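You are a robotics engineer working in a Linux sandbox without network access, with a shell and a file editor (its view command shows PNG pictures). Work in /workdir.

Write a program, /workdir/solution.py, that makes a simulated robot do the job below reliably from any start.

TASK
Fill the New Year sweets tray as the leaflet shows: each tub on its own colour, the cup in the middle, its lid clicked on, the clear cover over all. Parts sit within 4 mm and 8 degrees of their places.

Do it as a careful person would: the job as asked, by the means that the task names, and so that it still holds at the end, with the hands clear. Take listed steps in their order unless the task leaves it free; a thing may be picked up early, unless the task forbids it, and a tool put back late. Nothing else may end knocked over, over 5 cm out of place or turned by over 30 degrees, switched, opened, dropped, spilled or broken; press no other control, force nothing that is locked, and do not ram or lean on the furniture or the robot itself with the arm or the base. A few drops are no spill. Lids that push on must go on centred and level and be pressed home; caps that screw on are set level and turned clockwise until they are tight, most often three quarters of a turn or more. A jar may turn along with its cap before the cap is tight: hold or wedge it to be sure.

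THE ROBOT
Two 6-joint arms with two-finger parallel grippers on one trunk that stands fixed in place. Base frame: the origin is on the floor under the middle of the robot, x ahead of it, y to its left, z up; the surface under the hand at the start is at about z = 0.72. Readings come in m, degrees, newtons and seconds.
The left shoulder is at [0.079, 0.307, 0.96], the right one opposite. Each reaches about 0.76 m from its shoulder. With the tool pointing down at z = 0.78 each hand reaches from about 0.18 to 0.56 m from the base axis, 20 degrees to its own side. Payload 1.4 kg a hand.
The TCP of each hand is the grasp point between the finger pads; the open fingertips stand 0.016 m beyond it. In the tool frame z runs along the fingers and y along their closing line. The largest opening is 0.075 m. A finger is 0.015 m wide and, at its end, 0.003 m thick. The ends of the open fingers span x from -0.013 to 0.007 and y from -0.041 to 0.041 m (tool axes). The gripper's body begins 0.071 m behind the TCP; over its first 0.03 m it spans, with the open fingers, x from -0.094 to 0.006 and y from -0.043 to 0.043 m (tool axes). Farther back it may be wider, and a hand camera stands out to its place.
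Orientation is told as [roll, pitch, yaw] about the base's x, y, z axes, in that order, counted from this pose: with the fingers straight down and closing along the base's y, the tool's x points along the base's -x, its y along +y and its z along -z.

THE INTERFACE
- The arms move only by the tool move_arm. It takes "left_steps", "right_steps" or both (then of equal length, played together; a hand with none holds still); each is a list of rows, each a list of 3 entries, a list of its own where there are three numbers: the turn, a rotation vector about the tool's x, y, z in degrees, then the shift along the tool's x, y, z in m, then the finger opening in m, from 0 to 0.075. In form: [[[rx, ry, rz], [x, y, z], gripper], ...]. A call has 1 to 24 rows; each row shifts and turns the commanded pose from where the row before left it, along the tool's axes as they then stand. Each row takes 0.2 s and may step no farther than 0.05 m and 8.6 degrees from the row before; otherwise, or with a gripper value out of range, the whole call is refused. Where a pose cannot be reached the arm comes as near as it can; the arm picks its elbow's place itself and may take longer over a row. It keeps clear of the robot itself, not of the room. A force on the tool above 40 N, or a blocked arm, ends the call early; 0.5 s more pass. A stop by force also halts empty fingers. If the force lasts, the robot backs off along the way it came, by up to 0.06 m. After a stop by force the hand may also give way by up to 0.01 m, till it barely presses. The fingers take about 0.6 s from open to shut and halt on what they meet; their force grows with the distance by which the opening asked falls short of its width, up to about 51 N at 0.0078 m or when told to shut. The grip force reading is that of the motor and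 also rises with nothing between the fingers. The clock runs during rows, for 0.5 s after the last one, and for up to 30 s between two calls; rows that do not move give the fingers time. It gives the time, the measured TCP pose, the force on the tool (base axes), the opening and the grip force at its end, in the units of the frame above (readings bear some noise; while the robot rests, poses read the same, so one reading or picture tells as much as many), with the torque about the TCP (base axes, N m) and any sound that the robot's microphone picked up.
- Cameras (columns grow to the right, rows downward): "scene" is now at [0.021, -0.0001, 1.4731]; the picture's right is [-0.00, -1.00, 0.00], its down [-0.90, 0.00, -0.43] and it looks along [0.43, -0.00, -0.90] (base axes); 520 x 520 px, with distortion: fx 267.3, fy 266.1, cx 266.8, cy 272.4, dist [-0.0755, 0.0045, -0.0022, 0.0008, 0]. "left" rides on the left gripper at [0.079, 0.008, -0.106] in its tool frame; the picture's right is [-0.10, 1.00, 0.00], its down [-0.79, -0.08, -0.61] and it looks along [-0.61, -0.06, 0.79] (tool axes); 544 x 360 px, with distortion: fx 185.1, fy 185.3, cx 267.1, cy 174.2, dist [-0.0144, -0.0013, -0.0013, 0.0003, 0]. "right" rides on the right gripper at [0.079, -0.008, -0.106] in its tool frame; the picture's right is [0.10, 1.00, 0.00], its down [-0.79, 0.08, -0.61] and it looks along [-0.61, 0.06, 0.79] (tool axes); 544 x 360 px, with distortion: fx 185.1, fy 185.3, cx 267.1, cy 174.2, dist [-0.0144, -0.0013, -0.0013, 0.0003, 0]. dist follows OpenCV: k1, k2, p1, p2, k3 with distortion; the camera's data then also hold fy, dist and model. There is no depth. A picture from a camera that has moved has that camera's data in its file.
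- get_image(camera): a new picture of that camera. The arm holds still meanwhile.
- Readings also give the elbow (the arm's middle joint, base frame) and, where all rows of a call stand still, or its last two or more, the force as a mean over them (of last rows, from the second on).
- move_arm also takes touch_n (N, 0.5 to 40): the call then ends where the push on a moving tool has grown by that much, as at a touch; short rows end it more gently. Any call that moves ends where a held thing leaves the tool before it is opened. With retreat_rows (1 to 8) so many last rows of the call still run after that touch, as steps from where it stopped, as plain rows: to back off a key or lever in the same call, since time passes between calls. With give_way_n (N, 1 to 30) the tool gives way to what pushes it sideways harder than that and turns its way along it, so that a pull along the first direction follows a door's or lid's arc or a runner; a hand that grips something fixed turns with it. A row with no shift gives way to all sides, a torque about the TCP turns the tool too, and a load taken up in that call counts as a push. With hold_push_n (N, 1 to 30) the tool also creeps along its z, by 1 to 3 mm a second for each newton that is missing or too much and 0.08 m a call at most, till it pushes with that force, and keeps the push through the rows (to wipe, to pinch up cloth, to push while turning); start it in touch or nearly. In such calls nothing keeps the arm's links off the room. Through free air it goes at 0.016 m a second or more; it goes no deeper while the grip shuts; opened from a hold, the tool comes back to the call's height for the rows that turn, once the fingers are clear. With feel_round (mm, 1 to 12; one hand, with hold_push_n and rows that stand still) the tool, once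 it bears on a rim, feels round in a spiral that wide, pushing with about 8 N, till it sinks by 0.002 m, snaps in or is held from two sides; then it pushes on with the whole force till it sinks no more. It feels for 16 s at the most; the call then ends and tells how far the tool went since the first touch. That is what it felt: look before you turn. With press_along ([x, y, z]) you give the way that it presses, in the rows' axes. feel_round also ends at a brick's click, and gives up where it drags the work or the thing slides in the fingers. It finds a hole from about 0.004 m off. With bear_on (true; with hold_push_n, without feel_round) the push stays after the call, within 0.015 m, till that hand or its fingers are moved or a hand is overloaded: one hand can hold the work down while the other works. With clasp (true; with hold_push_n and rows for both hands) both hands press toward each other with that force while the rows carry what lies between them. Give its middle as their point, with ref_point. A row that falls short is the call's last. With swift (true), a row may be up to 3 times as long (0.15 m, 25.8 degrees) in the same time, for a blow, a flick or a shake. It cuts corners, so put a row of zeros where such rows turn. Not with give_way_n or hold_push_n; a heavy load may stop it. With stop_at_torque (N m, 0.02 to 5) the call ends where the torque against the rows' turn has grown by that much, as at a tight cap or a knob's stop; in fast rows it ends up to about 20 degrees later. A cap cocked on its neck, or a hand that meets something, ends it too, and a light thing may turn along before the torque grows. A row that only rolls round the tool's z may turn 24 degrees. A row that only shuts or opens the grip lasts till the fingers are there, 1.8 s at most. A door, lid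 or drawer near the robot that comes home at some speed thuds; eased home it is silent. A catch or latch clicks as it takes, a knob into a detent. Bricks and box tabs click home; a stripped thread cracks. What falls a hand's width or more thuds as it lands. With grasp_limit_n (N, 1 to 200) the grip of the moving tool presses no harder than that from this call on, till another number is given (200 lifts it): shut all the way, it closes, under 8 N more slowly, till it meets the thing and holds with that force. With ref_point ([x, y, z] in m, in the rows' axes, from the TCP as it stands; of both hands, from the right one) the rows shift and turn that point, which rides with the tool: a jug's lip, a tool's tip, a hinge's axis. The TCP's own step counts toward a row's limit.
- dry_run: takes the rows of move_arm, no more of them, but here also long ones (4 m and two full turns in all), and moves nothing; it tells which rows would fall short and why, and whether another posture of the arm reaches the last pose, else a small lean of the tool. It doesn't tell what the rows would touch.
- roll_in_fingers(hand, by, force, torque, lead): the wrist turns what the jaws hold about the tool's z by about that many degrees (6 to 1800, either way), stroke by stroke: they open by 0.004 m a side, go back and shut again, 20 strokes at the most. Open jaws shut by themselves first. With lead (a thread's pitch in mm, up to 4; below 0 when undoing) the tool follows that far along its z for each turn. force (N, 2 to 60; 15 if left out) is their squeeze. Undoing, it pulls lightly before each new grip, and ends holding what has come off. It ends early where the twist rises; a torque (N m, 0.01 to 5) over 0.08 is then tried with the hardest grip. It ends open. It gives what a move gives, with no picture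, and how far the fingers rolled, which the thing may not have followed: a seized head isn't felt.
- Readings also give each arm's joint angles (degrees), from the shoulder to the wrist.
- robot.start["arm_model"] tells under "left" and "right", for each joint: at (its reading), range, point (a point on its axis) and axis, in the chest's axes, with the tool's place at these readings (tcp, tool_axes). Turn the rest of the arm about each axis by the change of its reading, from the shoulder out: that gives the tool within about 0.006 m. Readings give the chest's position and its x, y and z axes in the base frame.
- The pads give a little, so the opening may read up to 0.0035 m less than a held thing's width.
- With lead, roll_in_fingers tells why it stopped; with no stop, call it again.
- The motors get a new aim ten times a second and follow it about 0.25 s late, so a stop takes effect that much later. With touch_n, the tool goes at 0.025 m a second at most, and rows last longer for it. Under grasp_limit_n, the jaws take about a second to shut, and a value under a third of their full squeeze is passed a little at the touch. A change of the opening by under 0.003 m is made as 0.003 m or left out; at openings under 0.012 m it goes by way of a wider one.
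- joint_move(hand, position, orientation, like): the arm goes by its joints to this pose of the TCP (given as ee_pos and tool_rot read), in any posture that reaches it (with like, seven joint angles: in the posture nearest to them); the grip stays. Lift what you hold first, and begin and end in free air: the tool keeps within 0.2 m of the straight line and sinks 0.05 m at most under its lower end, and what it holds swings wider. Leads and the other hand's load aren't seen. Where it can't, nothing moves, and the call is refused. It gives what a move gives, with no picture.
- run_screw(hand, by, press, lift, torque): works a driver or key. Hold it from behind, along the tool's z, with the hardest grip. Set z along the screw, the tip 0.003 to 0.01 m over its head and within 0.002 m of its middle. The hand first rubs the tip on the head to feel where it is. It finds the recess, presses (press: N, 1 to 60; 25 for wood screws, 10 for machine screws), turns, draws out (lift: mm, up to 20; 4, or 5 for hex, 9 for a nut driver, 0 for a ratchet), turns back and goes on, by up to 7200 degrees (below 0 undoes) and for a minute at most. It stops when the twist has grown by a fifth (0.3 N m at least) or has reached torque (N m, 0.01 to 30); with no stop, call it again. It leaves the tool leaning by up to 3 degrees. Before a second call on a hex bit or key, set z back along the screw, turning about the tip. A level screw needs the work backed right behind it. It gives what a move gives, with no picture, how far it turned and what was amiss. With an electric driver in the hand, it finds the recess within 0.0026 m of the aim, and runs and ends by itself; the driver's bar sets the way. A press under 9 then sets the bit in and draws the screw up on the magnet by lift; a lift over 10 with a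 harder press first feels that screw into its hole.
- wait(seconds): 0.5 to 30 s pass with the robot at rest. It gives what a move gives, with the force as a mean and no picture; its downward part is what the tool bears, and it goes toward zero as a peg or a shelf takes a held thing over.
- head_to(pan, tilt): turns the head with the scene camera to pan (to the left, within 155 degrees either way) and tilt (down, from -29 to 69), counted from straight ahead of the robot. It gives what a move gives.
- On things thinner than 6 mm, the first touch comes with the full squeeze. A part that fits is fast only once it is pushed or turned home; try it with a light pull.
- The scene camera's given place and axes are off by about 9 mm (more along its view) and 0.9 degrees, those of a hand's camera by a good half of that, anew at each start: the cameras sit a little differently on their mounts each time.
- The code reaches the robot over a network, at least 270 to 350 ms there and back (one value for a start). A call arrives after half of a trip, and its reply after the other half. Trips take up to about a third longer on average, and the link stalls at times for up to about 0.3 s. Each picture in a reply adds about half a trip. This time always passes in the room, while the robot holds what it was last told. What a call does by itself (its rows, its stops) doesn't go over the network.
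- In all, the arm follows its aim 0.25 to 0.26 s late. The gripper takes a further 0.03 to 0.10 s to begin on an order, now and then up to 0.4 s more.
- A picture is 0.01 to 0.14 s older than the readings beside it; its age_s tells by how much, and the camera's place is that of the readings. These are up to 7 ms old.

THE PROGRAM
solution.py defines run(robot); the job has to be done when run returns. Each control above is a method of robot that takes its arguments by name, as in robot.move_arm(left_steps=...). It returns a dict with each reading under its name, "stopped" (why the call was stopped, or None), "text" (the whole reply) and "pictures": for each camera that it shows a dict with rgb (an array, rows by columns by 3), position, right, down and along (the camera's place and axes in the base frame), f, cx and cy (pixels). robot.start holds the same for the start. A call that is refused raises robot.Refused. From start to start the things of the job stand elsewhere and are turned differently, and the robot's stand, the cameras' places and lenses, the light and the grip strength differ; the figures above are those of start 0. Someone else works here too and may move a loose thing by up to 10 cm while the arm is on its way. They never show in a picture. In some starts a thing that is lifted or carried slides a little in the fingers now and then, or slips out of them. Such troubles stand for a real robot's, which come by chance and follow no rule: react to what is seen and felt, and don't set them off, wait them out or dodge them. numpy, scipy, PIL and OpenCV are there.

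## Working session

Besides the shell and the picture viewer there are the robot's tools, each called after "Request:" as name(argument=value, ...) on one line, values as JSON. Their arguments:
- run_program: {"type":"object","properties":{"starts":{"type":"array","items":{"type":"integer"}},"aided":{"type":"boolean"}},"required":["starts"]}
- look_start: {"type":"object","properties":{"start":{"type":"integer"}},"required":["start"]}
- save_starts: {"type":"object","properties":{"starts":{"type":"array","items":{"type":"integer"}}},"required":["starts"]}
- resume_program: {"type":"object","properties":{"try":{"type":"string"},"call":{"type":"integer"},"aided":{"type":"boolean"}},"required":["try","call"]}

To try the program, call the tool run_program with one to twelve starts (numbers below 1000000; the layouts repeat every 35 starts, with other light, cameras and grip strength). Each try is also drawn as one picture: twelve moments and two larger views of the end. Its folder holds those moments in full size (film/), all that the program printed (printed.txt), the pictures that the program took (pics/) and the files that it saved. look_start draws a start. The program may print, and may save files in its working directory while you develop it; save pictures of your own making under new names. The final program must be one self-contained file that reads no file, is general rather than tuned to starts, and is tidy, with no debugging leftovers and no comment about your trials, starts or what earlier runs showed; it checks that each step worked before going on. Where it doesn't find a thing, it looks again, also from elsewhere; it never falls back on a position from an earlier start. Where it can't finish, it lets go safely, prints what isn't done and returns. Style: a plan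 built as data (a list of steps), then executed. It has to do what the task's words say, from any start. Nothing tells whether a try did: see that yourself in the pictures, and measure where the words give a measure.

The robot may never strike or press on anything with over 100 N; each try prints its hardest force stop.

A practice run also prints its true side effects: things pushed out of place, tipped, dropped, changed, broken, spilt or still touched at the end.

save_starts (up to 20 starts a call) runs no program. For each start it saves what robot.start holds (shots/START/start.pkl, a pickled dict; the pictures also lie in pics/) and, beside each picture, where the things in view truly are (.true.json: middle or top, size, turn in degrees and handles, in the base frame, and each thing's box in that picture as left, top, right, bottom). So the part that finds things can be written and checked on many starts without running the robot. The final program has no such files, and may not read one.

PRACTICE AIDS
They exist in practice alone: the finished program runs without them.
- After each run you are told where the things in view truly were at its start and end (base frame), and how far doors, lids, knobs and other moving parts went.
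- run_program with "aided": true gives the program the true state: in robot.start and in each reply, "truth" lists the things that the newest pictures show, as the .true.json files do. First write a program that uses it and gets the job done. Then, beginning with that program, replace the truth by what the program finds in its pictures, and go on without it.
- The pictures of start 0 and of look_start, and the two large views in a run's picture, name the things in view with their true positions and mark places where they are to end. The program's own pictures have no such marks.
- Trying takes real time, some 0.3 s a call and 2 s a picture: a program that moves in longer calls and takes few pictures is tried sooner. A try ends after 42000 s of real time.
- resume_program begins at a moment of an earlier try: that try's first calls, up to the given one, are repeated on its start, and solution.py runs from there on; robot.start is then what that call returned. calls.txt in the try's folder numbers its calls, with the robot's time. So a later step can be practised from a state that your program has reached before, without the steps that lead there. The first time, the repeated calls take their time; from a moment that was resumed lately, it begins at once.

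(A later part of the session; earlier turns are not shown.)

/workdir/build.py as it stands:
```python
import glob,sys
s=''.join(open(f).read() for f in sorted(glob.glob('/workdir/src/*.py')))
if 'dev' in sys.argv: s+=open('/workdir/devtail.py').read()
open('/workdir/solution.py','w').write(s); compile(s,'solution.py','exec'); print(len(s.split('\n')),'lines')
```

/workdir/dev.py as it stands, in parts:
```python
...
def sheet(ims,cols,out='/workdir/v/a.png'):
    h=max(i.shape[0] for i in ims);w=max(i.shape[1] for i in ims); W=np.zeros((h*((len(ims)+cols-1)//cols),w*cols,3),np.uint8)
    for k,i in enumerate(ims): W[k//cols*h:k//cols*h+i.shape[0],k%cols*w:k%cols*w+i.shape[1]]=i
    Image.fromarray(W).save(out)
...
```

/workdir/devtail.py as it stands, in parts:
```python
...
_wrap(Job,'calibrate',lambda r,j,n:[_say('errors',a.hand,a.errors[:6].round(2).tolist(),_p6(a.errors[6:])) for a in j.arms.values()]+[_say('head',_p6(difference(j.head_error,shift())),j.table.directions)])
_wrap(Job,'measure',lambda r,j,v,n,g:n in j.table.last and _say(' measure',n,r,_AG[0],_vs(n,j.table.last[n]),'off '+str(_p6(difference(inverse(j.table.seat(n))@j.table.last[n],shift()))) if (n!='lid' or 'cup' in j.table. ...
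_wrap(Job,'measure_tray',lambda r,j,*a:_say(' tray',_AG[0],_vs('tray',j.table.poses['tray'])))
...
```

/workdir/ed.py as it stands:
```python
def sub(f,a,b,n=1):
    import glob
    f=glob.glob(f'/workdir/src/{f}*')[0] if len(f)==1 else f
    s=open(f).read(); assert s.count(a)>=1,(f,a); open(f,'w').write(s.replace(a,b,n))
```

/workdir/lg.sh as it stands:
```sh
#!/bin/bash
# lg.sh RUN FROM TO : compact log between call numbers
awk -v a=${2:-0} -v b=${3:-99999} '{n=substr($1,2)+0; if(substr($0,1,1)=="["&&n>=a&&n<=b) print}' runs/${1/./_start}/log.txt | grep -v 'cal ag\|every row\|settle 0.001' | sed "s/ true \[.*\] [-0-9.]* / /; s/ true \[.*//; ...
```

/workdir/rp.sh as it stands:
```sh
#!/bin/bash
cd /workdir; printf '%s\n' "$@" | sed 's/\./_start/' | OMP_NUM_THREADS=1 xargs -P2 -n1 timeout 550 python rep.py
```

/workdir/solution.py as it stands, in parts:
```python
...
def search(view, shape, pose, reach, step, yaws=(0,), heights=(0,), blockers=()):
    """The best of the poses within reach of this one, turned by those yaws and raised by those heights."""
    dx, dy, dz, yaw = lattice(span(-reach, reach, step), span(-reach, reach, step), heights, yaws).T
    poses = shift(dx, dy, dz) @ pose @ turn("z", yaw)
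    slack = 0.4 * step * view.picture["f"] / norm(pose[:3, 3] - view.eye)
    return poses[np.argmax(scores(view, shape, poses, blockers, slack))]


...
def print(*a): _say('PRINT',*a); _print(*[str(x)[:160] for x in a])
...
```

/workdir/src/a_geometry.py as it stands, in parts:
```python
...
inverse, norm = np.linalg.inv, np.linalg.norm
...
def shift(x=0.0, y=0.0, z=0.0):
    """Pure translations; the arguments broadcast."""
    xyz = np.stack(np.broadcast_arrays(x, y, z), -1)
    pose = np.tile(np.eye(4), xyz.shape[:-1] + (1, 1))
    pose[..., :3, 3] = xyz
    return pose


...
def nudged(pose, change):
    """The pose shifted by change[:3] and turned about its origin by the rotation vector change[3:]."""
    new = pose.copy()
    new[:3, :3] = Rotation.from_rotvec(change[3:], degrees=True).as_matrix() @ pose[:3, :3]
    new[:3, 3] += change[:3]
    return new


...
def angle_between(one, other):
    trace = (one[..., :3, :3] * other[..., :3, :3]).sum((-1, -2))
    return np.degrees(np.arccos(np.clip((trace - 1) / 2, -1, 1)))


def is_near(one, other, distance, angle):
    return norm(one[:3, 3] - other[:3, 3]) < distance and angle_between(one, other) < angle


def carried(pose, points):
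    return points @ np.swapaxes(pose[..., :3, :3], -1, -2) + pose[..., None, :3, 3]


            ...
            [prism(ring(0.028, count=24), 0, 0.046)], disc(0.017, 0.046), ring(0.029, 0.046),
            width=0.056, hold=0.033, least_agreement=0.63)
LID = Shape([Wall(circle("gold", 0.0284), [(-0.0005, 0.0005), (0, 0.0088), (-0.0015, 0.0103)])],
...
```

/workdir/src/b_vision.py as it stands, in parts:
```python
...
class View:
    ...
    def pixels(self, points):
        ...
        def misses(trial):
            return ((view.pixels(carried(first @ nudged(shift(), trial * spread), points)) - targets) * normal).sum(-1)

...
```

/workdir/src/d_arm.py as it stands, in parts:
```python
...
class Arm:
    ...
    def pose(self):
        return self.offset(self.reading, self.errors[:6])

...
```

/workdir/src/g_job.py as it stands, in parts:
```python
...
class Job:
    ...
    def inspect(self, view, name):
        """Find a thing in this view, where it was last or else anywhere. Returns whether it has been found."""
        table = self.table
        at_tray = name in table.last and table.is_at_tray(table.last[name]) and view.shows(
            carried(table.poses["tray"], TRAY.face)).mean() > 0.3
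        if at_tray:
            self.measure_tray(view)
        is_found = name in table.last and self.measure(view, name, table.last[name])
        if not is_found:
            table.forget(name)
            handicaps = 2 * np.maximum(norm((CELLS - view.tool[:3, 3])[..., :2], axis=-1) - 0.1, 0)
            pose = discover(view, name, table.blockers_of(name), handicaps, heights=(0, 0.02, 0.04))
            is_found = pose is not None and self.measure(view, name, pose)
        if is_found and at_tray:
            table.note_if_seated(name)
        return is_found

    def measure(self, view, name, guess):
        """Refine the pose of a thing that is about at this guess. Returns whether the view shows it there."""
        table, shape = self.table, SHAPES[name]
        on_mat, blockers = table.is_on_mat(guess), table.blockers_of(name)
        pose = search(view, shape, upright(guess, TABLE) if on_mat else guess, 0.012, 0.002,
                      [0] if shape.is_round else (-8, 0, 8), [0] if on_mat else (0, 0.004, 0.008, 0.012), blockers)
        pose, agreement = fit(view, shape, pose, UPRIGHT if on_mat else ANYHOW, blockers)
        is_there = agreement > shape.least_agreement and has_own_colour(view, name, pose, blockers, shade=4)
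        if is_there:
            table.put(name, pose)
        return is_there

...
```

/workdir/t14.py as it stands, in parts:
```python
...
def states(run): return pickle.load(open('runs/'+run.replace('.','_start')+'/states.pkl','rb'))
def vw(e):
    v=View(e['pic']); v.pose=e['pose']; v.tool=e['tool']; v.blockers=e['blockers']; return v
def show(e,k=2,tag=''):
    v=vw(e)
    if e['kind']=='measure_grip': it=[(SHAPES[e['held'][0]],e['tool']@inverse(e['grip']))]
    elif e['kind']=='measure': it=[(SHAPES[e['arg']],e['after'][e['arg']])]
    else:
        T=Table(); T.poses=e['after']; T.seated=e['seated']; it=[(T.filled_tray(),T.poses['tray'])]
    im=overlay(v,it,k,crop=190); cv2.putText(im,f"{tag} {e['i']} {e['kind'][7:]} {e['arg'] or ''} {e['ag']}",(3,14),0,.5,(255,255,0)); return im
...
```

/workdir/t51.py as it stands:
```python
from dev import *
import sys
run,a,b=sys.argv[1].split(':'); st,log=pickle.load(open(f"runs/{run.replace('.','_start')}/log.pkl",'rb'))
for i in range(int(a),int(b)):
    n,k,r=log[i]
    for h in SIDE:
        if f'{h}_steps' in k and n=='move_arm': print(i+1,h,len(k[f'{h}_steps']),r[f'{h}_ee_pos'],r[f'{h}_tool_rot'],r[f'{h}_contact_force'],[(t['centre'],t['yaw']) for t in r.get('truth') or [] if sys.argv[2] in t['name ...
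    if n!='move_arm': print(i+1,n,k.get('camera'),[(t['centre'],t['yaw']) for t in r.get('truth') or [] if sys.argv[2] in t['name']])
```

```bash
cd /workdir && python build.py && awk 'length>120{print FILENAME": "FNR": "length}' src/*.py; python - <<'E'
import ast,re,collections
s=open('/workdir/solution.py').read(); t=ast.parse(s)
use=collections.Counter()
for n in ast.walk(t):
    if isinstance(n,ast.Name) and isinstance(n.ctx,ast.Load): use[n.id]+=1
    if isinstance(n,ast.Attribute) and isinstance(n.ctx,ast.Load): use[n.attr]+=1
    if isinstance(n,ast.keyword): use[n.arg]+=1
for n in ast.walk(t):
    names=[]
    if isinstance(n,(ast.FunctionDef,ast.ClassDef)): names=[n.name]
    elif isinstance(n,(ast.Import,ast.ImportFrom)): names=[(a.asname or a.name) for a in n.names]
    elif isinstance(n,ast.Name) and isinstance(n.ctx,ast.Store): names=[n.id]
    elif isinstance(n,ast.Attribute) and isinstance(n.ctx,ast.Store): names=[n.attr]
    for x in names:
        if not use[x] and x!='_' and not x.startswith('__'): print('unused',x,n.lineno)
for f in ast.walk(t):
    if isinstance(f,ast.FunctionDef):
        loads={n.id for n in ast.walk(f) if isinstance(n,ast.Name) and isinstance(n.ctx,ast.Load)}
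        st={n.id for n in ast.walk(f) if isinstance(n,ast.Name) and isinstance(n.ctx,ast.Store)}|{a.arg for a in f.args.args}
        for x in st-loads-{'_','self'}: print('local unused',f.name,x)
print([l for l in s.split('\n') if re.search(r'trial|start \d|debug|truth|earlier|open\(',l)])
E
grep -n "costs += sum(3" src/f_planner.py
```

```text
1608 lines
src/f_planner.py: 241: 121
unused run 1591
unused calibrate 1512
unused click 1564
local unused edges eye
['        def misses(trial):', '            return ((view.pixels(carried(first @ nudged(shift(), trial * spread), points)) - targets) * normal).sum(-1)']
241:        costs += sum(3 * (angle_between(tools, pose) < 40) * is_near(pose, shift(*place), 0.15, 360) for pose in bungled)
```

```bash
cd /workdir && python - <<'E'
from ed import sub
sub('f','''        costs += sum(3 * (angle_between(tools, pose) < 40) * is_near(pose, shift(*place), 0.15, 360) for pose in bungled)
''','''        costs += sum(3 * (angle_between(tools, pose) < 40) for pose in bungled if norm(pose[:3, 3] - place) < 0.15)
''')
sub('b','''        def misses(trial):
            return ((view.pixels(carried(first @ nudged(shift(), trial * spread), points)) - targets) * normal).sum(-1)
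''','''        def misses(amount):
            return ((view.pixels(carried(first @ nudged(shift(), amount * spread), points)) - targets) * normal).sum(-1)
''')
E
awk 'length>120{print FILENAME": "FNR": "length}' src/*.py; python build.py dev
```

```text
1676 lines
```

Request:
run_program(starts=[46,81,116,74], aided=true)

```text
start 46: the program ran to its end; ended at 841 s after 546 calls; force stops 0; side effects: none; picture: runs/025_start46/film.png
truly, at the start (base frame, m): lacquer sweets tray middle [0.46, 0.03, 0.729], turned -90.0 degrees; candied kumquat tub middle [0.299, -0.212, 0.737], turned 22.0 degrees; coconut ribbon tub middle [0.237, -0.026, 0.737], turned -174.0 degrees; pumpkin seed tub middle [0.559, -0.13, 0.737], turned -6.0 degrees; candied ginger tub middle [0.562, -0.221, 0.737], turned -94.0 degrees; candied tamarind tub middle [0.395, -0.266, 0.737], turned -170.0 degrees; lotus seed tub middle [0.473, -0.252, 0.737], turned -177.0 degrees; melon seed cup middle [0.231, 0.087, 0.743], turned -148.0 degrees; clear tray cover middle [0.46, 0.27, 0.759], turned -90.0 degrees; gold cup lid middle [0.545, 0.148, 0.725], turned 180.0 degrees; blue phin cup middle [0.44, -0.38, 0.75], turned -90.0 degrees; gold phin lid middle [0.545, -0.38, 0.737], turned -90.0 degrees; small coffee glass middle [0.387, -0.46, 0.759], turned -90.0 degrees; lantern leaflet middle [0.686, 0.17, 0.853], turned 90.0 degrees; small coffee glass middle [0.475, -0.465, 0.759], turned -90.0 degrees; sweets tray leaflet middle [0.716, -0.25, 0.853], turned -90.0 degrees
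truly, at the end (base frame, m): lacquer sweets tray middle [0.46, 0.029, 0.729], turned -90.0 degrees; candied kumquat tub middle [0.461, -0.031, 0.744], turned -90.0 degrees; coconut ribbon tub middle [0.512, 0.0, 0.744], turned -30.0 degrees; pumpkin seed tub middle [0.512, 0.059, 0.744], turned 30.0 degrees; candied ginger tub middle [0.462, 0.089, 0.744], turned 90.0 degrees; candied tamarind tub middle [0.408, 0.059, 0.744], turned 150.0 degrees; lotus seed tub middle [0.408, -0.001, 0.744], turned -150.0 degrees; melon seed cup middle [0.46, 0.03, 0.75], turned 36.0 degrees; clear tray cover middle [0.46, 0.028, 0.766], turned 78.0 degrees; gold cup lid middle [0.46, 0.03, 0.773], turned 168.0 degrees; small coffee glass middle [0.387, -0.46, 0.759], turned -90.0 degrees; blue phin cup middle [0.44, -0.38, 0.75], turned -90.0 degrees; small coffee glass middle [0.475, -0.465, 0.759], turned -90.0 degrees; coffee serving board middle [0.415, -0.67, 0.729], turned -90.0 degrees; mailer leaflet middle [0.517, 0.605, 0.853], turned 90.0 degrees; red phin cup middle [0.535, -0.565, 0.75], turned -90.0 degrees

start 81: the program ran to its end; ended at 884 s after 612 calls; force stops 0; side effects: none; picture: runs/025_start81/film.png
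truly, at the start (base frame, m): lacquer sweets tray middle [0.46, 0.03, 0.729], turned -90.0 degrees; candied kumquat tub middle [0.299, -0.212, 0.737], turned 22.0 degrees; coconut ribbon tub middle [0.237, -0.026, 0.737], turned -174.0 degrees; pumpkin seed tub middle [0.559, -0.13, 0.737], turned -6.0 degrees; candied ginger tub middle [0.562, -0.221, 0.737], turned -94.0 degrees; candied tamarind tub middle [0.395, -0.266, 0.737], turned -170.0 degrees; lotus seed tub middle [0.473, -0.252, 0.737], turned -177.0 degrees; melon seed cup middle [0.231, 0.087, 0.743], turned -148.0 degrees; clear tray cover middle [0.46, 0.27, 0.759], turned -90.0 degrees; gold cup lid middle [0.545, 0.148, 0.725], turned 180.0 degrees; small coffee glass middle [0.387, -0.46, 0.759], turned -90.0 degrees; small coffee glass middle [0.475, -0.465, 0.759], turned -90.0 degrees; coffee serving board middle [0.415, -0.67, 0.729], turned -90.0 degrees; blue phin cup middle [0.44, -0.38, 0.75], turned -90.0 degrees; red phin cup middle [0.535, -0.565, 0.75], turned -90.0 degrees; small coffee glass middle [0.563, -0.47, 0.759], turned -90.0 degrees
truly, at the end (base frame, m): lacquer sweets tray middle [0.46, 0.03, 0.729], turned -90.0 degrees; candied kumquat tub middle [0.46, -0.03, 0.744], turned -90.0 degrees; coconut ribbon tub middle [0.512, 0.0, 0.744], turned -31.0 degrees; pumpkin seed tub middle [0.513, 0.06, 0.744], turned 30.0 degrees; candied ginger tub middle [0.461, 0.09, 0.744], turned 90.0 degrees; candied tamarind tub middle [0.408, 0.06, 0.744], turned 150.0 degrees; lotus seed tub middle [0.408, 0.0, 0.744], turned -150.0 degrees; melon seed cup middle [0.462, 0.03, 0.75], turned 22.0 degrees; clear tray cover middle [0.459, 0.029, 0.766], turned 82.0 degrees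; gold cup lid middle [0.462, 0.03, 0.773], turned -133.0 degrees; small coffee glass middle [0.387, -0.46, 0.759], turned -90.0 degrees; blue phin cup middle [0.44, -0.38, 0.75], turned -90.0 degrees; small coffee glass middle [0.475, -0.465, 0.759], turned -90.0 degrees; coffee serving board middle [0.415, -0.67, 0.729], turned -90.0 degrees; mailer leaflet middle [0.517, 0.605, 0.853], turned 90.0 degrees; red phin cup middle [0.535, -0.565, 0.75], turned -90.0 degrees
place lid: the lid does not sit well in the fingers

start 116: the program ran to its end; ended at 810 s after 553 calls; force stops 0; side effects: none; picture: runs/025_start116/film.png
truly, at the start (base frame, m): lacquer sweets tray middle [0.46, 0.03, 0.729], turned -90.0 degrees; candied kumquat tub middle [0.299, -0.212, 0.737], turned 22.0 degrees; coconut ribbon tub middle [0.237, -0.026, 0.737], turned -174.0 degrees; pumpkin seed tub middle [0.559, -0.13, 0.737], turned -6.0 degrees; candied ginger tub middle [0.562, -0.221, 0.737], turned -94.0 degrees; candied tamarind tub middle [0.395, -0.266, 0.737], turned -170.0 degrees; lotus seed tub middle [0.473, -0.252, 0.737], turned -177.0 degrees; melon seed cup middle [0.231, 0.087, 0.743], turned -148.0 degrees; clear tray cover middle [0.46, 0.27, 0.759], turned -90.0 degrees; gold cup lid middle [0.545, 0.148, 0.725], turned 180.0 degrees; blue phin cup middle [0.44, -0.38, 0.75], turned -90.0 degrees; small coffee glass middle [0.387, -0.46, 0.759], turned -90.0 degrees; gold phin lid middle [0.545, -0.38, 0.737], turned -90.0 degrees; small coffee glass middle [0.475, -0.465, 0.759], turned -90.0 degrees; sweets tray leaflet middle [0.716, -0.25, 0.853], turned -90.0 degrees; small coffee glass middle [0.563, -0.47, 0.759],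 turned -90.0 degrees
truly, at the end (base frame, m): lacquer sweets tray middle [0.46, 0.03, 0.729], turned -90.0 degrees; candied kumquat tub middle [0.46, -0.031, 0.744], turned -90.0 degrees; coconut ribbon tub middle [0.512, 0.0, 0.744], turned -31.0 degrees; pumpkin seed tub middle [0.512, 0.06, 0.744], turned 30.0 degrees; candied ginger tub middle [0.461, 0.09, 0.744], turned 90.0 degrees; candied tamarind tub middle [0.408, 0.06, 0.744], turned 150.0 degrees; lotus seed tub middle [0.408, 0.0, 0.744], turned -150.0 degrees; melon seed cup middle [0.459, 0.031, 0.75], turned 27.0 degrees; clear tray cover middle [0.461, 0.028, 0.766], turned 100.0 degrees; gold cup lid middle [0.459, 0.031, 0.773], turned 167.0 degrees; small coffee glass middle [0.387, -0.46, 0.759], turned -90.0 degrees; blue phin cup middle [0.44, -0.38, 0.75], turned -90.0 degrees; small coffee glass middle [0.475, -0.465, 0.759], turned -90.0 degrees; coffee serving board middle [0.415, -0.67, 0.729], turned -90.0 degrees; mailer leaflet middle [0.517, 0.605, 0.853], turned 90.0 degrees; red phin cup middle [0.535, -0.565, 0.75], turned -90.0 degrees

start 74: the program ran to its end; ended at 893 s after 606 calls; force stops 0; side effects: none; picture: runs/025_start74/film.png
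truly, at the start (base frame, m): lacquer sweets tray middle [0.46, 0.13, 0.729], turned -90.0 degrees; candied kumquat tub middle [0.317, -0.261, 0.737], turned 165.0 degrees; coconut ribbon tub middle [0.237, 0.106, 0.737], turned 130.0 degrees; pumpkin seed tub middle [0.239, -0.022, 0.737], turned 52.0 degrees; candied ginger tub middle [0.563, -0.166, 0.737], turned -28.0 degrees; candied tamarind tub middle [0.514, -0.055, 0.737], turned 106.0 degrees; lotus seed tub middle [0.47, -0.163, 0.737], turned 179.0 degrees; melon seed cup middle [0.382, -0.082, 0.743], turned 44.0 degrees; clear tray cover middle [0.406, 0.365, 0.759], turned -82.0 degrees; gold cup lid middle [0.545, 0.248, 0.725], turned 180.0 degrees; small coffee glass middle [0.387, -0.36, 0.759], turned -90.0 degrees; coffee serving board middle [0.415, -0.57, 0.729], turned -90.0 degrees; small coffee glass middle [0.475, -0.365, 0.759], turned -90.0 degrees; red phin cup middle [0.535, -0.465, 0.75], turned -90.0 degrees; blue phin cup middle [0.44, -0.28, 0.75], turned -90.0 degrees; small coffee glass middle [0.563, -0.37, 0.759], turned -90.0 degrees
truly, at the end (base frame, m): lacquer sweets tray middle [0.461, 0.13, 0.729], turned -90.0 degrees; candied kumquat tub middle [0.461, 0.07, 0.744], turned -89.0 degrees; coconut ribbon tub middle [0.514, 0.101, 0.744], turned -29.0 degrees; pumpkin seed tub middle [0.513, 0.161, 0.744], turned 31.0 degrees; candied ginger tub middle [0.46, 0.19, 0.744], turned 91.0 degrees; candied tamarind tub middle [0.409, 0.161, 0.744], turned 150.0 degrees; lotus seed tub middle [0.41, 0.1, 0.744], turned -149.0 degrees; melon seed cup middle [0.461, 0.129, 0.75], turned -7.0 degrees; clear tray cover middle [0.461, 0.128, 0.766], turned 104.0 degrees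; gold cup lid middle [0.461, 0.129, 0.773], turned 168.0 degrees; small coffee glass middle [0.387, -0.36, 0.759], turned -90.0 degrees; coffee serving board middle [0.415, -0.57, 0.729], turned -90.0 degrees; small coffee glass middle [0.475, -0.365, 0.759], turned -90.0 degrees; blue phin cup middle [0.44, -0.28, 0.75], turned -90.0 degrees; red phin cup middle [0.535, -0.465, 0.75], turned -90.0 degrees; mailer leaflet middle [0.516, 0.705, 0.853], turned 90.0 degrees
place cup: the cup is not where it was seen
place cup: the cup is not where it was seen
place cup: the cup does not sit well in the fingers
```

```bash
cd /workdir && for s in 81 74; do echo "--- $s"; W=160 ./lg.sh 025.$s | grep -B7 -A6 PRINT ; done
```

```text
--- 81
[441]  measure cup True 1.0 err [-5.3,-5.8,1.8] yaw 0.0 tilt 0.6/0 off [0.8,-1.2,0.7,-0.1,0.9,0.3]
[446] == survey t None cpu 64 seated 7 missing []
[446] plan lid seat left lean -10 cant -0 tilt 0 cost 15.8 
[451]  measure lid True 0.85 err [-5.6,-5.8,0.6] yaw 0.0 tilt 0.0/0 
[453] plan lid seat left lean -10 cant 0 tilt 0 cost 13.2 
[461]    sink [-0.3,0.2,0.3,-0.0,-0.0,-0.0] [-3.3,2.1,0.1]
[462]    shut 0.0562 13.2
[470] PRINT place lid: the lid does not sit well in the fingers
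[486]    sink [0.8,0.7,5.3,0.2,-0.2,-0.0] [-1.5,-1.5,6.6]
[495] == survey t None cpu 66 seated 7 missing []
[495] plan lid seat right lean 15 cant 0 tilt 0 cost 1.7 
[499]  measure lid True 0.88 err [-9.1,-3.0,0.6] yaw 0.0 tilt 0.2/0 
[500] plan lid seat right lean 15 cant 0 tilt 0 cost 0.7 
[510]    sink [1.6,2.0,0.7,0.3,-0.2,0.1] [0.8,-0.3,1.0]
--- 74
[434]  tray 0.88 err [-0.3,6.0,1.0] yaw 1.7 tilt 0.5/0
[434]  measure yellow tub True 0.88 err [-1.8,5.8,0.2] yaw 1.0 tilt 0.4/0 off [0.7,0.8,-0.6,0.4,0.5,0.3]
[438] == survey t None cpu 64 seated 6 missing []
[438] plan cup seat left lean 25 cant -0 tilt 0 cost 4.1 
[443]  measure cup False 0.54 err [4.1,3.3,1.3] yaw 0.0 tilt 0.4/0 
[443]  discover cup err [1.4,2.6,4.7] yaw 0.0 tilt 0.8/0
[443]  measure cup False 0.57 err [4.1,3.3,1.3] yaw 0.0 tilt 0.4/0 
[443] PRINT place cup: the cup is not where it was seen
[449]  discover cup err [5.4,3.6,0.2] yaw 0.0 tilt 0.1/0
[449] == survey t None cpu 67 seated 6 missing []
[449] plan cup seat left lean 25 cant -0 tilt 0 cost 4.4 
[453]  measure cup False 0.57 err [5.4,3.6,0.2] yaw 0.0 tilt 0.1/0 
[453]  discover cup err [2.0,2.8,4.4] yaw 0.0 tilt 0.9/0
[453]  measure cup False 0.57 err [5.4,3.6,0.2] yaw 0.0 tilt 0.1/0 
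[453] PRINT place cup: the cup is not where it was seen
[460]  discover cup err [5.3,3.6,0.2] yaw 0.0 tilt 0.1/0
[460] == survey t None cpu 70 seated 6 missing []
[460] plan cup seat left lean 25 cant 0 tilt 0 cost 4.7 
[465]  measure cup True 0.63 err [5.1,1.8,1.4] yaw 0.0 tilt 0.2/0 
[466] plan cup seat left lean 25 cant -0 tilt 0 cost 2.8 
[476]    sink [-0.2,0.7,-1.1,-0.1,-0.1,0.2] [1.0,-0.8,0.3]
[477]    shut 0.0537 8.9
[483] PRINT place cup: the cup does not sit well in the fingers
[490]  discover cup None
[490] == survey t None cpu 72 seated 6 missing ['cup']
[493]  look_for cup [463.3,135.5]
[493]  tray 0.76 err [-0.8,5.6,0.9] yaw 1.3 tilt 0.2/0
[493]  measure cup True 0.95 err [-1.8,4.5,2.8] yaw 0.0 tilt 0.8/0 off [-0.8,-1.9,2.7,0.8,0.9,-179.3]
[496] == survey t None cpu 74 seated 7 missing []
```

```bash
cd /workdir && ./rp.sh 025.74 025.81; cat t14.py; python t51.py 025.74:477:487 'seed cup' | cut -c1-150;  python t51.py 025.81:462:472 'cup lid' | cut -c1-150
```

```text
from dev import *
import sys,functools
@functools.cache
def states(run): return pickle.load(open('runs/'+run.replace('.','_start')+'/states.pkl','rb'))
def vw(e):
    v=View(e['pic']); v.pose=e['pose']; v.tool=e['tool']; v.blockers=e['blockers']; return v
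def show(e,k=2,tag=''):
    v=vw(e)
    if e['kind']=='measure_grip': it=[(SHAPES[e['held'][0]],e['tool']@inverse(e['grip']))]
    elif e['kind']=='measure': it=[(SHAPES[e['arg']],e['after'][e['arg']])]
    else:
        T=Table(); T.poses=e['after']; T.seated=e['seated']; it=[(T.filled_tray(),T.poses['tray'])]
    im=overlay(v,it,k,crop=190); cv2.putText(im,f"{tag} {e['i']} {e['kind'][7:]} {e['arg'] or ''} {e['ag']}",(3,14),0,.5,(255,255,0)); return im
if __name__=='__main__':
    ims=[]
    for a in sys.argv[1:]:
        run,i,*w=a.split(':'); E=[e for e in states(run) if e['i']==int(i) and (e['kind']=='measure_tray')==(w==['t'])]
        ims.append(show(E[0],1.5 if E[0]['arg']=='cover' else 2.5,run[4:]))
    sheet(ims,4)
478 left 1 [0.3735, -0.0784, 0.7853] [0.7, -24.6, -39.6] [0.2, 0.1, -2.0] [([0.379, -0.075, 0.756], 44.0)]
479 left 1 [0.3782, -0.0867, 0.7986] [0.4, -26.3, -39.6] [3.5, -3.8, -2.3] [([0.385, -0.083, 0.769], 44.0)]
480 left 1 [0.3781, -0.084, 0.7983] [0.3, -26.3, -39.2] [1.4, -1.8, -0.9] [([0.384, -0.081, 0.77], 44.0)]
481 dry_run None [([0.384, -0.081, 0.77], 44.0)]
482 left 12 [0.4613, 0.1354, 0.8247] [2.3, -24.0, -89.8] [-4.1, 0.7, -0.1] [([0.462, 0.131, 0.756], -8.0)]
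483 get_image left [([0.461, 0.129, 0.75], -10.0)]
484 wait None [([0.461, 0.129, 0.75], -10.0)]
485 left 2 [0.4626, 0.1338, 0.827] [2.6, -24.3, -90.2] [0.1, 0.2, 1.6] [([0.461, 0.129, 0.75], -10.0)]
486 left 2 [0.4624, 0.1337, 0.8268] [2.6, -24.3, -90.3] [-0.6, -0.3, -0.1] [([0.461, 0.129, 0.75], -10.0)]
487 dry_run None [([0.461, 0.129, 0.75], -10.0)]
463 left 1 [0.5434, 0.1402, 0.758] [0.1, 9.8, -122.9] [-3.8, 2.1, -0.2] [([0.542, 0.149, 0.743], 180.0)]
464 left 1 [0.5491, 0.1384, 0.7696] [1.6, 9.9, -122.4] [3.4, -1.9, -0.4] [([0.547, 0.146, 0.754], -180.0)]
465 dry_run None [([0.547, 0.146, 0.754], -180.0)]
466 left 2 [0.5485, 0.1399, 0.8091] [1.5, 9.9, -122.4] [3.2, -1.3, -1.4] [([0.546, 0.147, 0.794], -180.0)]
467 left 13 [0.4619, 0.0168, 0.823] [2.0, 10.0, -137.4] [-3.5, 4.1, -0.6] [([0.462, 0.028, 0.807], 165.0)]
468 left 1 [0.4621, 0.016, 0.8184] [1.3, 9.9, -137.9] [-3.5, 4.9, -0.1] [([0.462, 0.027, 0.803], 165.0)]
469 left 1 [0.4625, 0.0179, 0.8187] [1.1, 10.1, -137.8] [0.5, -1.2, -0.3] [([0.461, 0.028, 0.803], 165.0)]
470 get_image left [([0.461, 0.028, 0.803], 165.0)]
471 wait None [([0.461, 0.028, 0.803], 165.0)]
472 left 1 [0.4576, 0.021, 0.8365] [0.2, 10.0, -138.0] [-0.3, 0.2, -1.0] [([0.457, 0.032, 0.82], 165.0)]
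```

```bash
cd /workdir && cat > t65.py <<'E'
from t14 import *
ims=[]
for run,i in (('025.74',443),('025.74',465),('025.81',470)):
    e=[e for e in states(run) if e['i']==i and e['kind']!='measure_tray'][-1]
    ims+=[show(e,3.5,run[4:])]
    v=vw(e); c=v.pixels((e['after'][e['arg']] if e['arg'] else e['tool'])[:3,3]).astype(int)
    ims+=[cv2.resize(v.picture['rgb'][max(c[1]-55,0):c[1]+55,c[0]-55:c[0]+55],(380,380),interpolation=cv2.INTER_CUBIC)]
sheet(ims[::2]+ims[1::2],3)
E
python t65.py
```

```text
Traceback (most recent call last):
  File "/workdir/t65.py", line 5, in <module>
    ims+=[show(e,3.5,run[4:])]
          ~~~~^^^^^^^^^^^^^^^
  File "/workdir/t14.py", line 10, in show
    elif e['kind']=='measure': it=[(SHAPES[e['arg']],e['after'][e['arg']])]
                                                     ~~~~~~~~~~^^^^^^^^^^
KeyError: 'cup'
```

View /workdir/v/a.png

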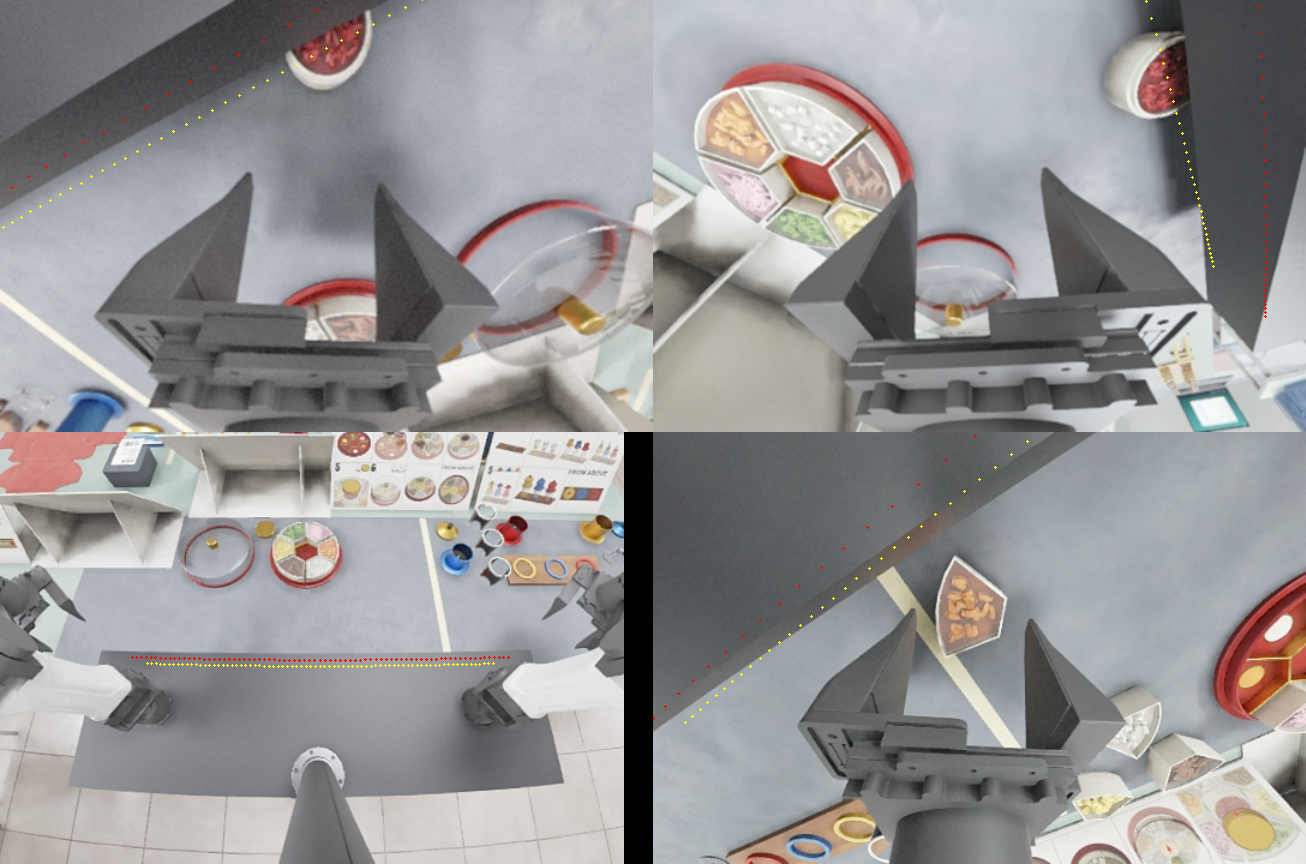

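```bash
cd /workdir && sed -i "s/e\['kind'\]!='measure_tray'\]\[-1\]/e['kind']!='measure_tray'][0]/" t65.py && python t65.py
```

```text
(no output)
```

View /workdir/v/a.png

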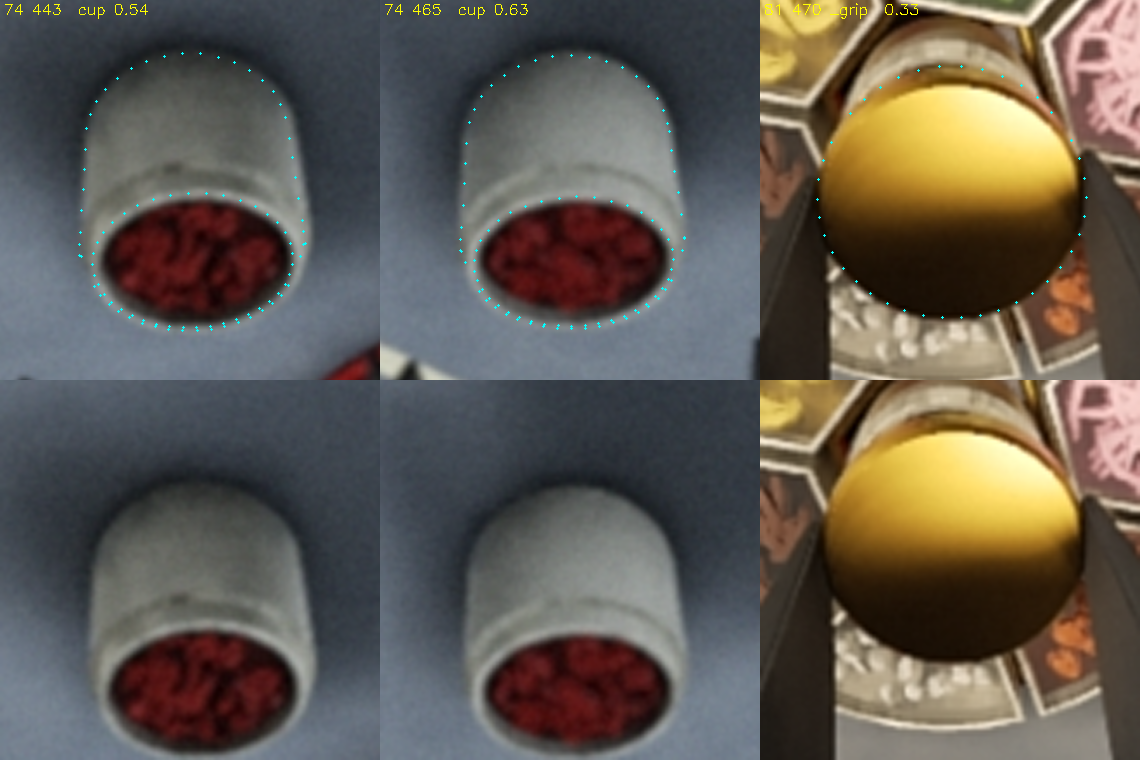

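```bash
cd /workdir && python - <<'E'
from ed import sub
sub('a','width=0.056, hold=0.033, least_agreement=0.63)','width=0.056, hold=0.033, least_agreement=0.5)')
sub('g','''            is_found = pose is not None and self.measure(view, name, pose)
''','''            is_found = pose is not None and self.measure(view, name, pose, doubt=0.12)
''')
sub('g','''    def measure(self, view, name, guess):
        """Refine the pose of a thing that is about at this guess. Returns whether the view shows it there."""
''','''    def measure(self, view, name, guess, doubt=0.0):
        """Refine the pose of a thing that is about at this guess. Returns whether the view shows it there.

        A doubtful guess needs so much more agreement.
        """
''')
sub('g','''is_there = agreement > shape.least_agreement and has''','''is_there = agreement > shape.least_agreement + doubt and has''')
sub('/workdir/devtail.py',"lambda r,j,v,n,g:n in j.table.last","lambda r,j,v,n,g,**k:n in j.table.last")
E
awk 'length>120{print FILENAME": "FNR": "length}' src/*.py
python - <<'E'
import glob,re,collections,numpy as np
D=collections.defaultdict(list); second=[]
for f in glob.glob('/workdir/runs/01[78]_*/log.txt')+glob.glob('/workdir/runs/02[345]_*/log.txt'):
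    name=None; prev=''
    for l in open(f):
        m=re.search(r'\] plan (.*?) (seat|lift|drag)',l)
        if m: name=m[1]
        m=re.search(r' grip ([\d.]+) ',l)
        if m: D[name[-3:]].append(float(m[1]))
        if 'discover' in prev and ' measure ' in l and prev.split()[0]==l.split()[0] and '023_start46' not in f: second.append(f[14:25]+' '+l[:75].strip())
        prev=l
for k in D: print(k,len(D[k]),np.sort(D[k])[:12],np.median(D[k]))
print('\n'.join(second))
E
```

```text
tub 282 [0.4  0.45 0.51 0.53 0.56 0.58 0.59 0.59 0.6  0.6  0.6  0.6 ] 0.76
cup 44 [0.59 0.6  0.62 0.63 0.63 0.64 0.64 0.64 0.65 0.65 0.66 0.66] 0.725
lid 46 [0.48 0.49 0.49 0.5  0.5  0.53 0.57 0.57 0.6  0.61 0.65 0.66] 0.84
ver 45 [0.63 0.65 0.66 0.68 0.68 0.7  0.7  0.71 0.71 0.71 0.73 0.73] 0.76
017_start16 [512]  measure yellow tub True 1.0 err [-5.4, -7.5, 2.3] yaw -1.1 tilt 0.1/
018_start38 [194]  measure orange tub True 0.99 err [-9.6, -10.7, -2.8] yaw -1.5 tilt 0
018_start38 [385]  measure yellow tub True 0.9 err [-6.7, -5.8, -1.2] yaw -0.4 tilt 0.1
018_start46 [240]  measure brown tub True 0.95 err [-9.2, -6.8, -0.8] yaw -0.8 tilt 0.2
023_start60 [148]  measure pink tub True 0.98 err [3.2, 1.7, 1.4] yaw -0.9 tilt 0.4/0 t
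025_start81 [73]  measure green tub True 0.99 err [-8.4, -3.4, -0.6] yaw 0.0 tilt 0.2/0
024_start41 [104]  measure green tub True 0.99 err [-11.5, -7.4, -0.3] yaw -0.6 tilt 0.
024_start67 [144]  measure green tub True 0.93 err [-2.0, -4.0, 0.9] yaw -0.8 tilt 19.7
025_start46 [200]  measure white tub True 1.0 err [-7.9, -7.0, -0.8] yaw -0.8 tilt 0.1/
025_start74 [443]  measure cup False 0.57 err [4.1, 3.3, 1.3] yaw 0.0 tilt 0.4/0 true [
025_start74 [453]  measure cup False 0.57 err [5.4, 3.6, 0.2] yaw 0.0 tilt 0.1/0 true [
023_start61 [235]  measure brown tub True 0.95 err [1.7, -14.6, 6.6] yaw -1.5 tilt 0.8/
024_start43 [73]  measure green tub True 0.99 err [-5.8, -2.2, -1.3] yaw -0.0 tilt 0.2/
024_start40 [155]  measure orange tub True 0.93 err [-9.4, -1.5, -1.6] yaw 0.8 tilt 0.4
023_start54 [69]  measure green tub True 1.0 err [-7.2, -4.3, -0.6] yaw -0.8 tilt 0.1/0
023_start63 [270]  measure white tub True 1.0 err [10.2, 14.2, 0.8] yaw 2.6 tilt 0.5/0
024_start57 [155]  measure pink tub True 1.0 err [-5.5, -6.5, 4.1] yaw -0.8 tilt 0.3/0
```

```bash
cd /workdir && python build.py && grep -c "DEV TAIL\|pickle\|truth" solution.py; python -c "import solution; print(solution.PLAN)"; cp solution.py sol_final1.py
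```

```text
1611 lines
0
[('calibrate', 'tray'), ('place', 'green tub'), ('place', 'pink tub'), ('place', 'orange tub'), ('place', 'white tub'), ('place', 'brown tub'), ('place', 'yellow tub'), ('place', 'cup'), ('place', 'lid'), ('click', 'lid'), ('place', 'cover')]
```

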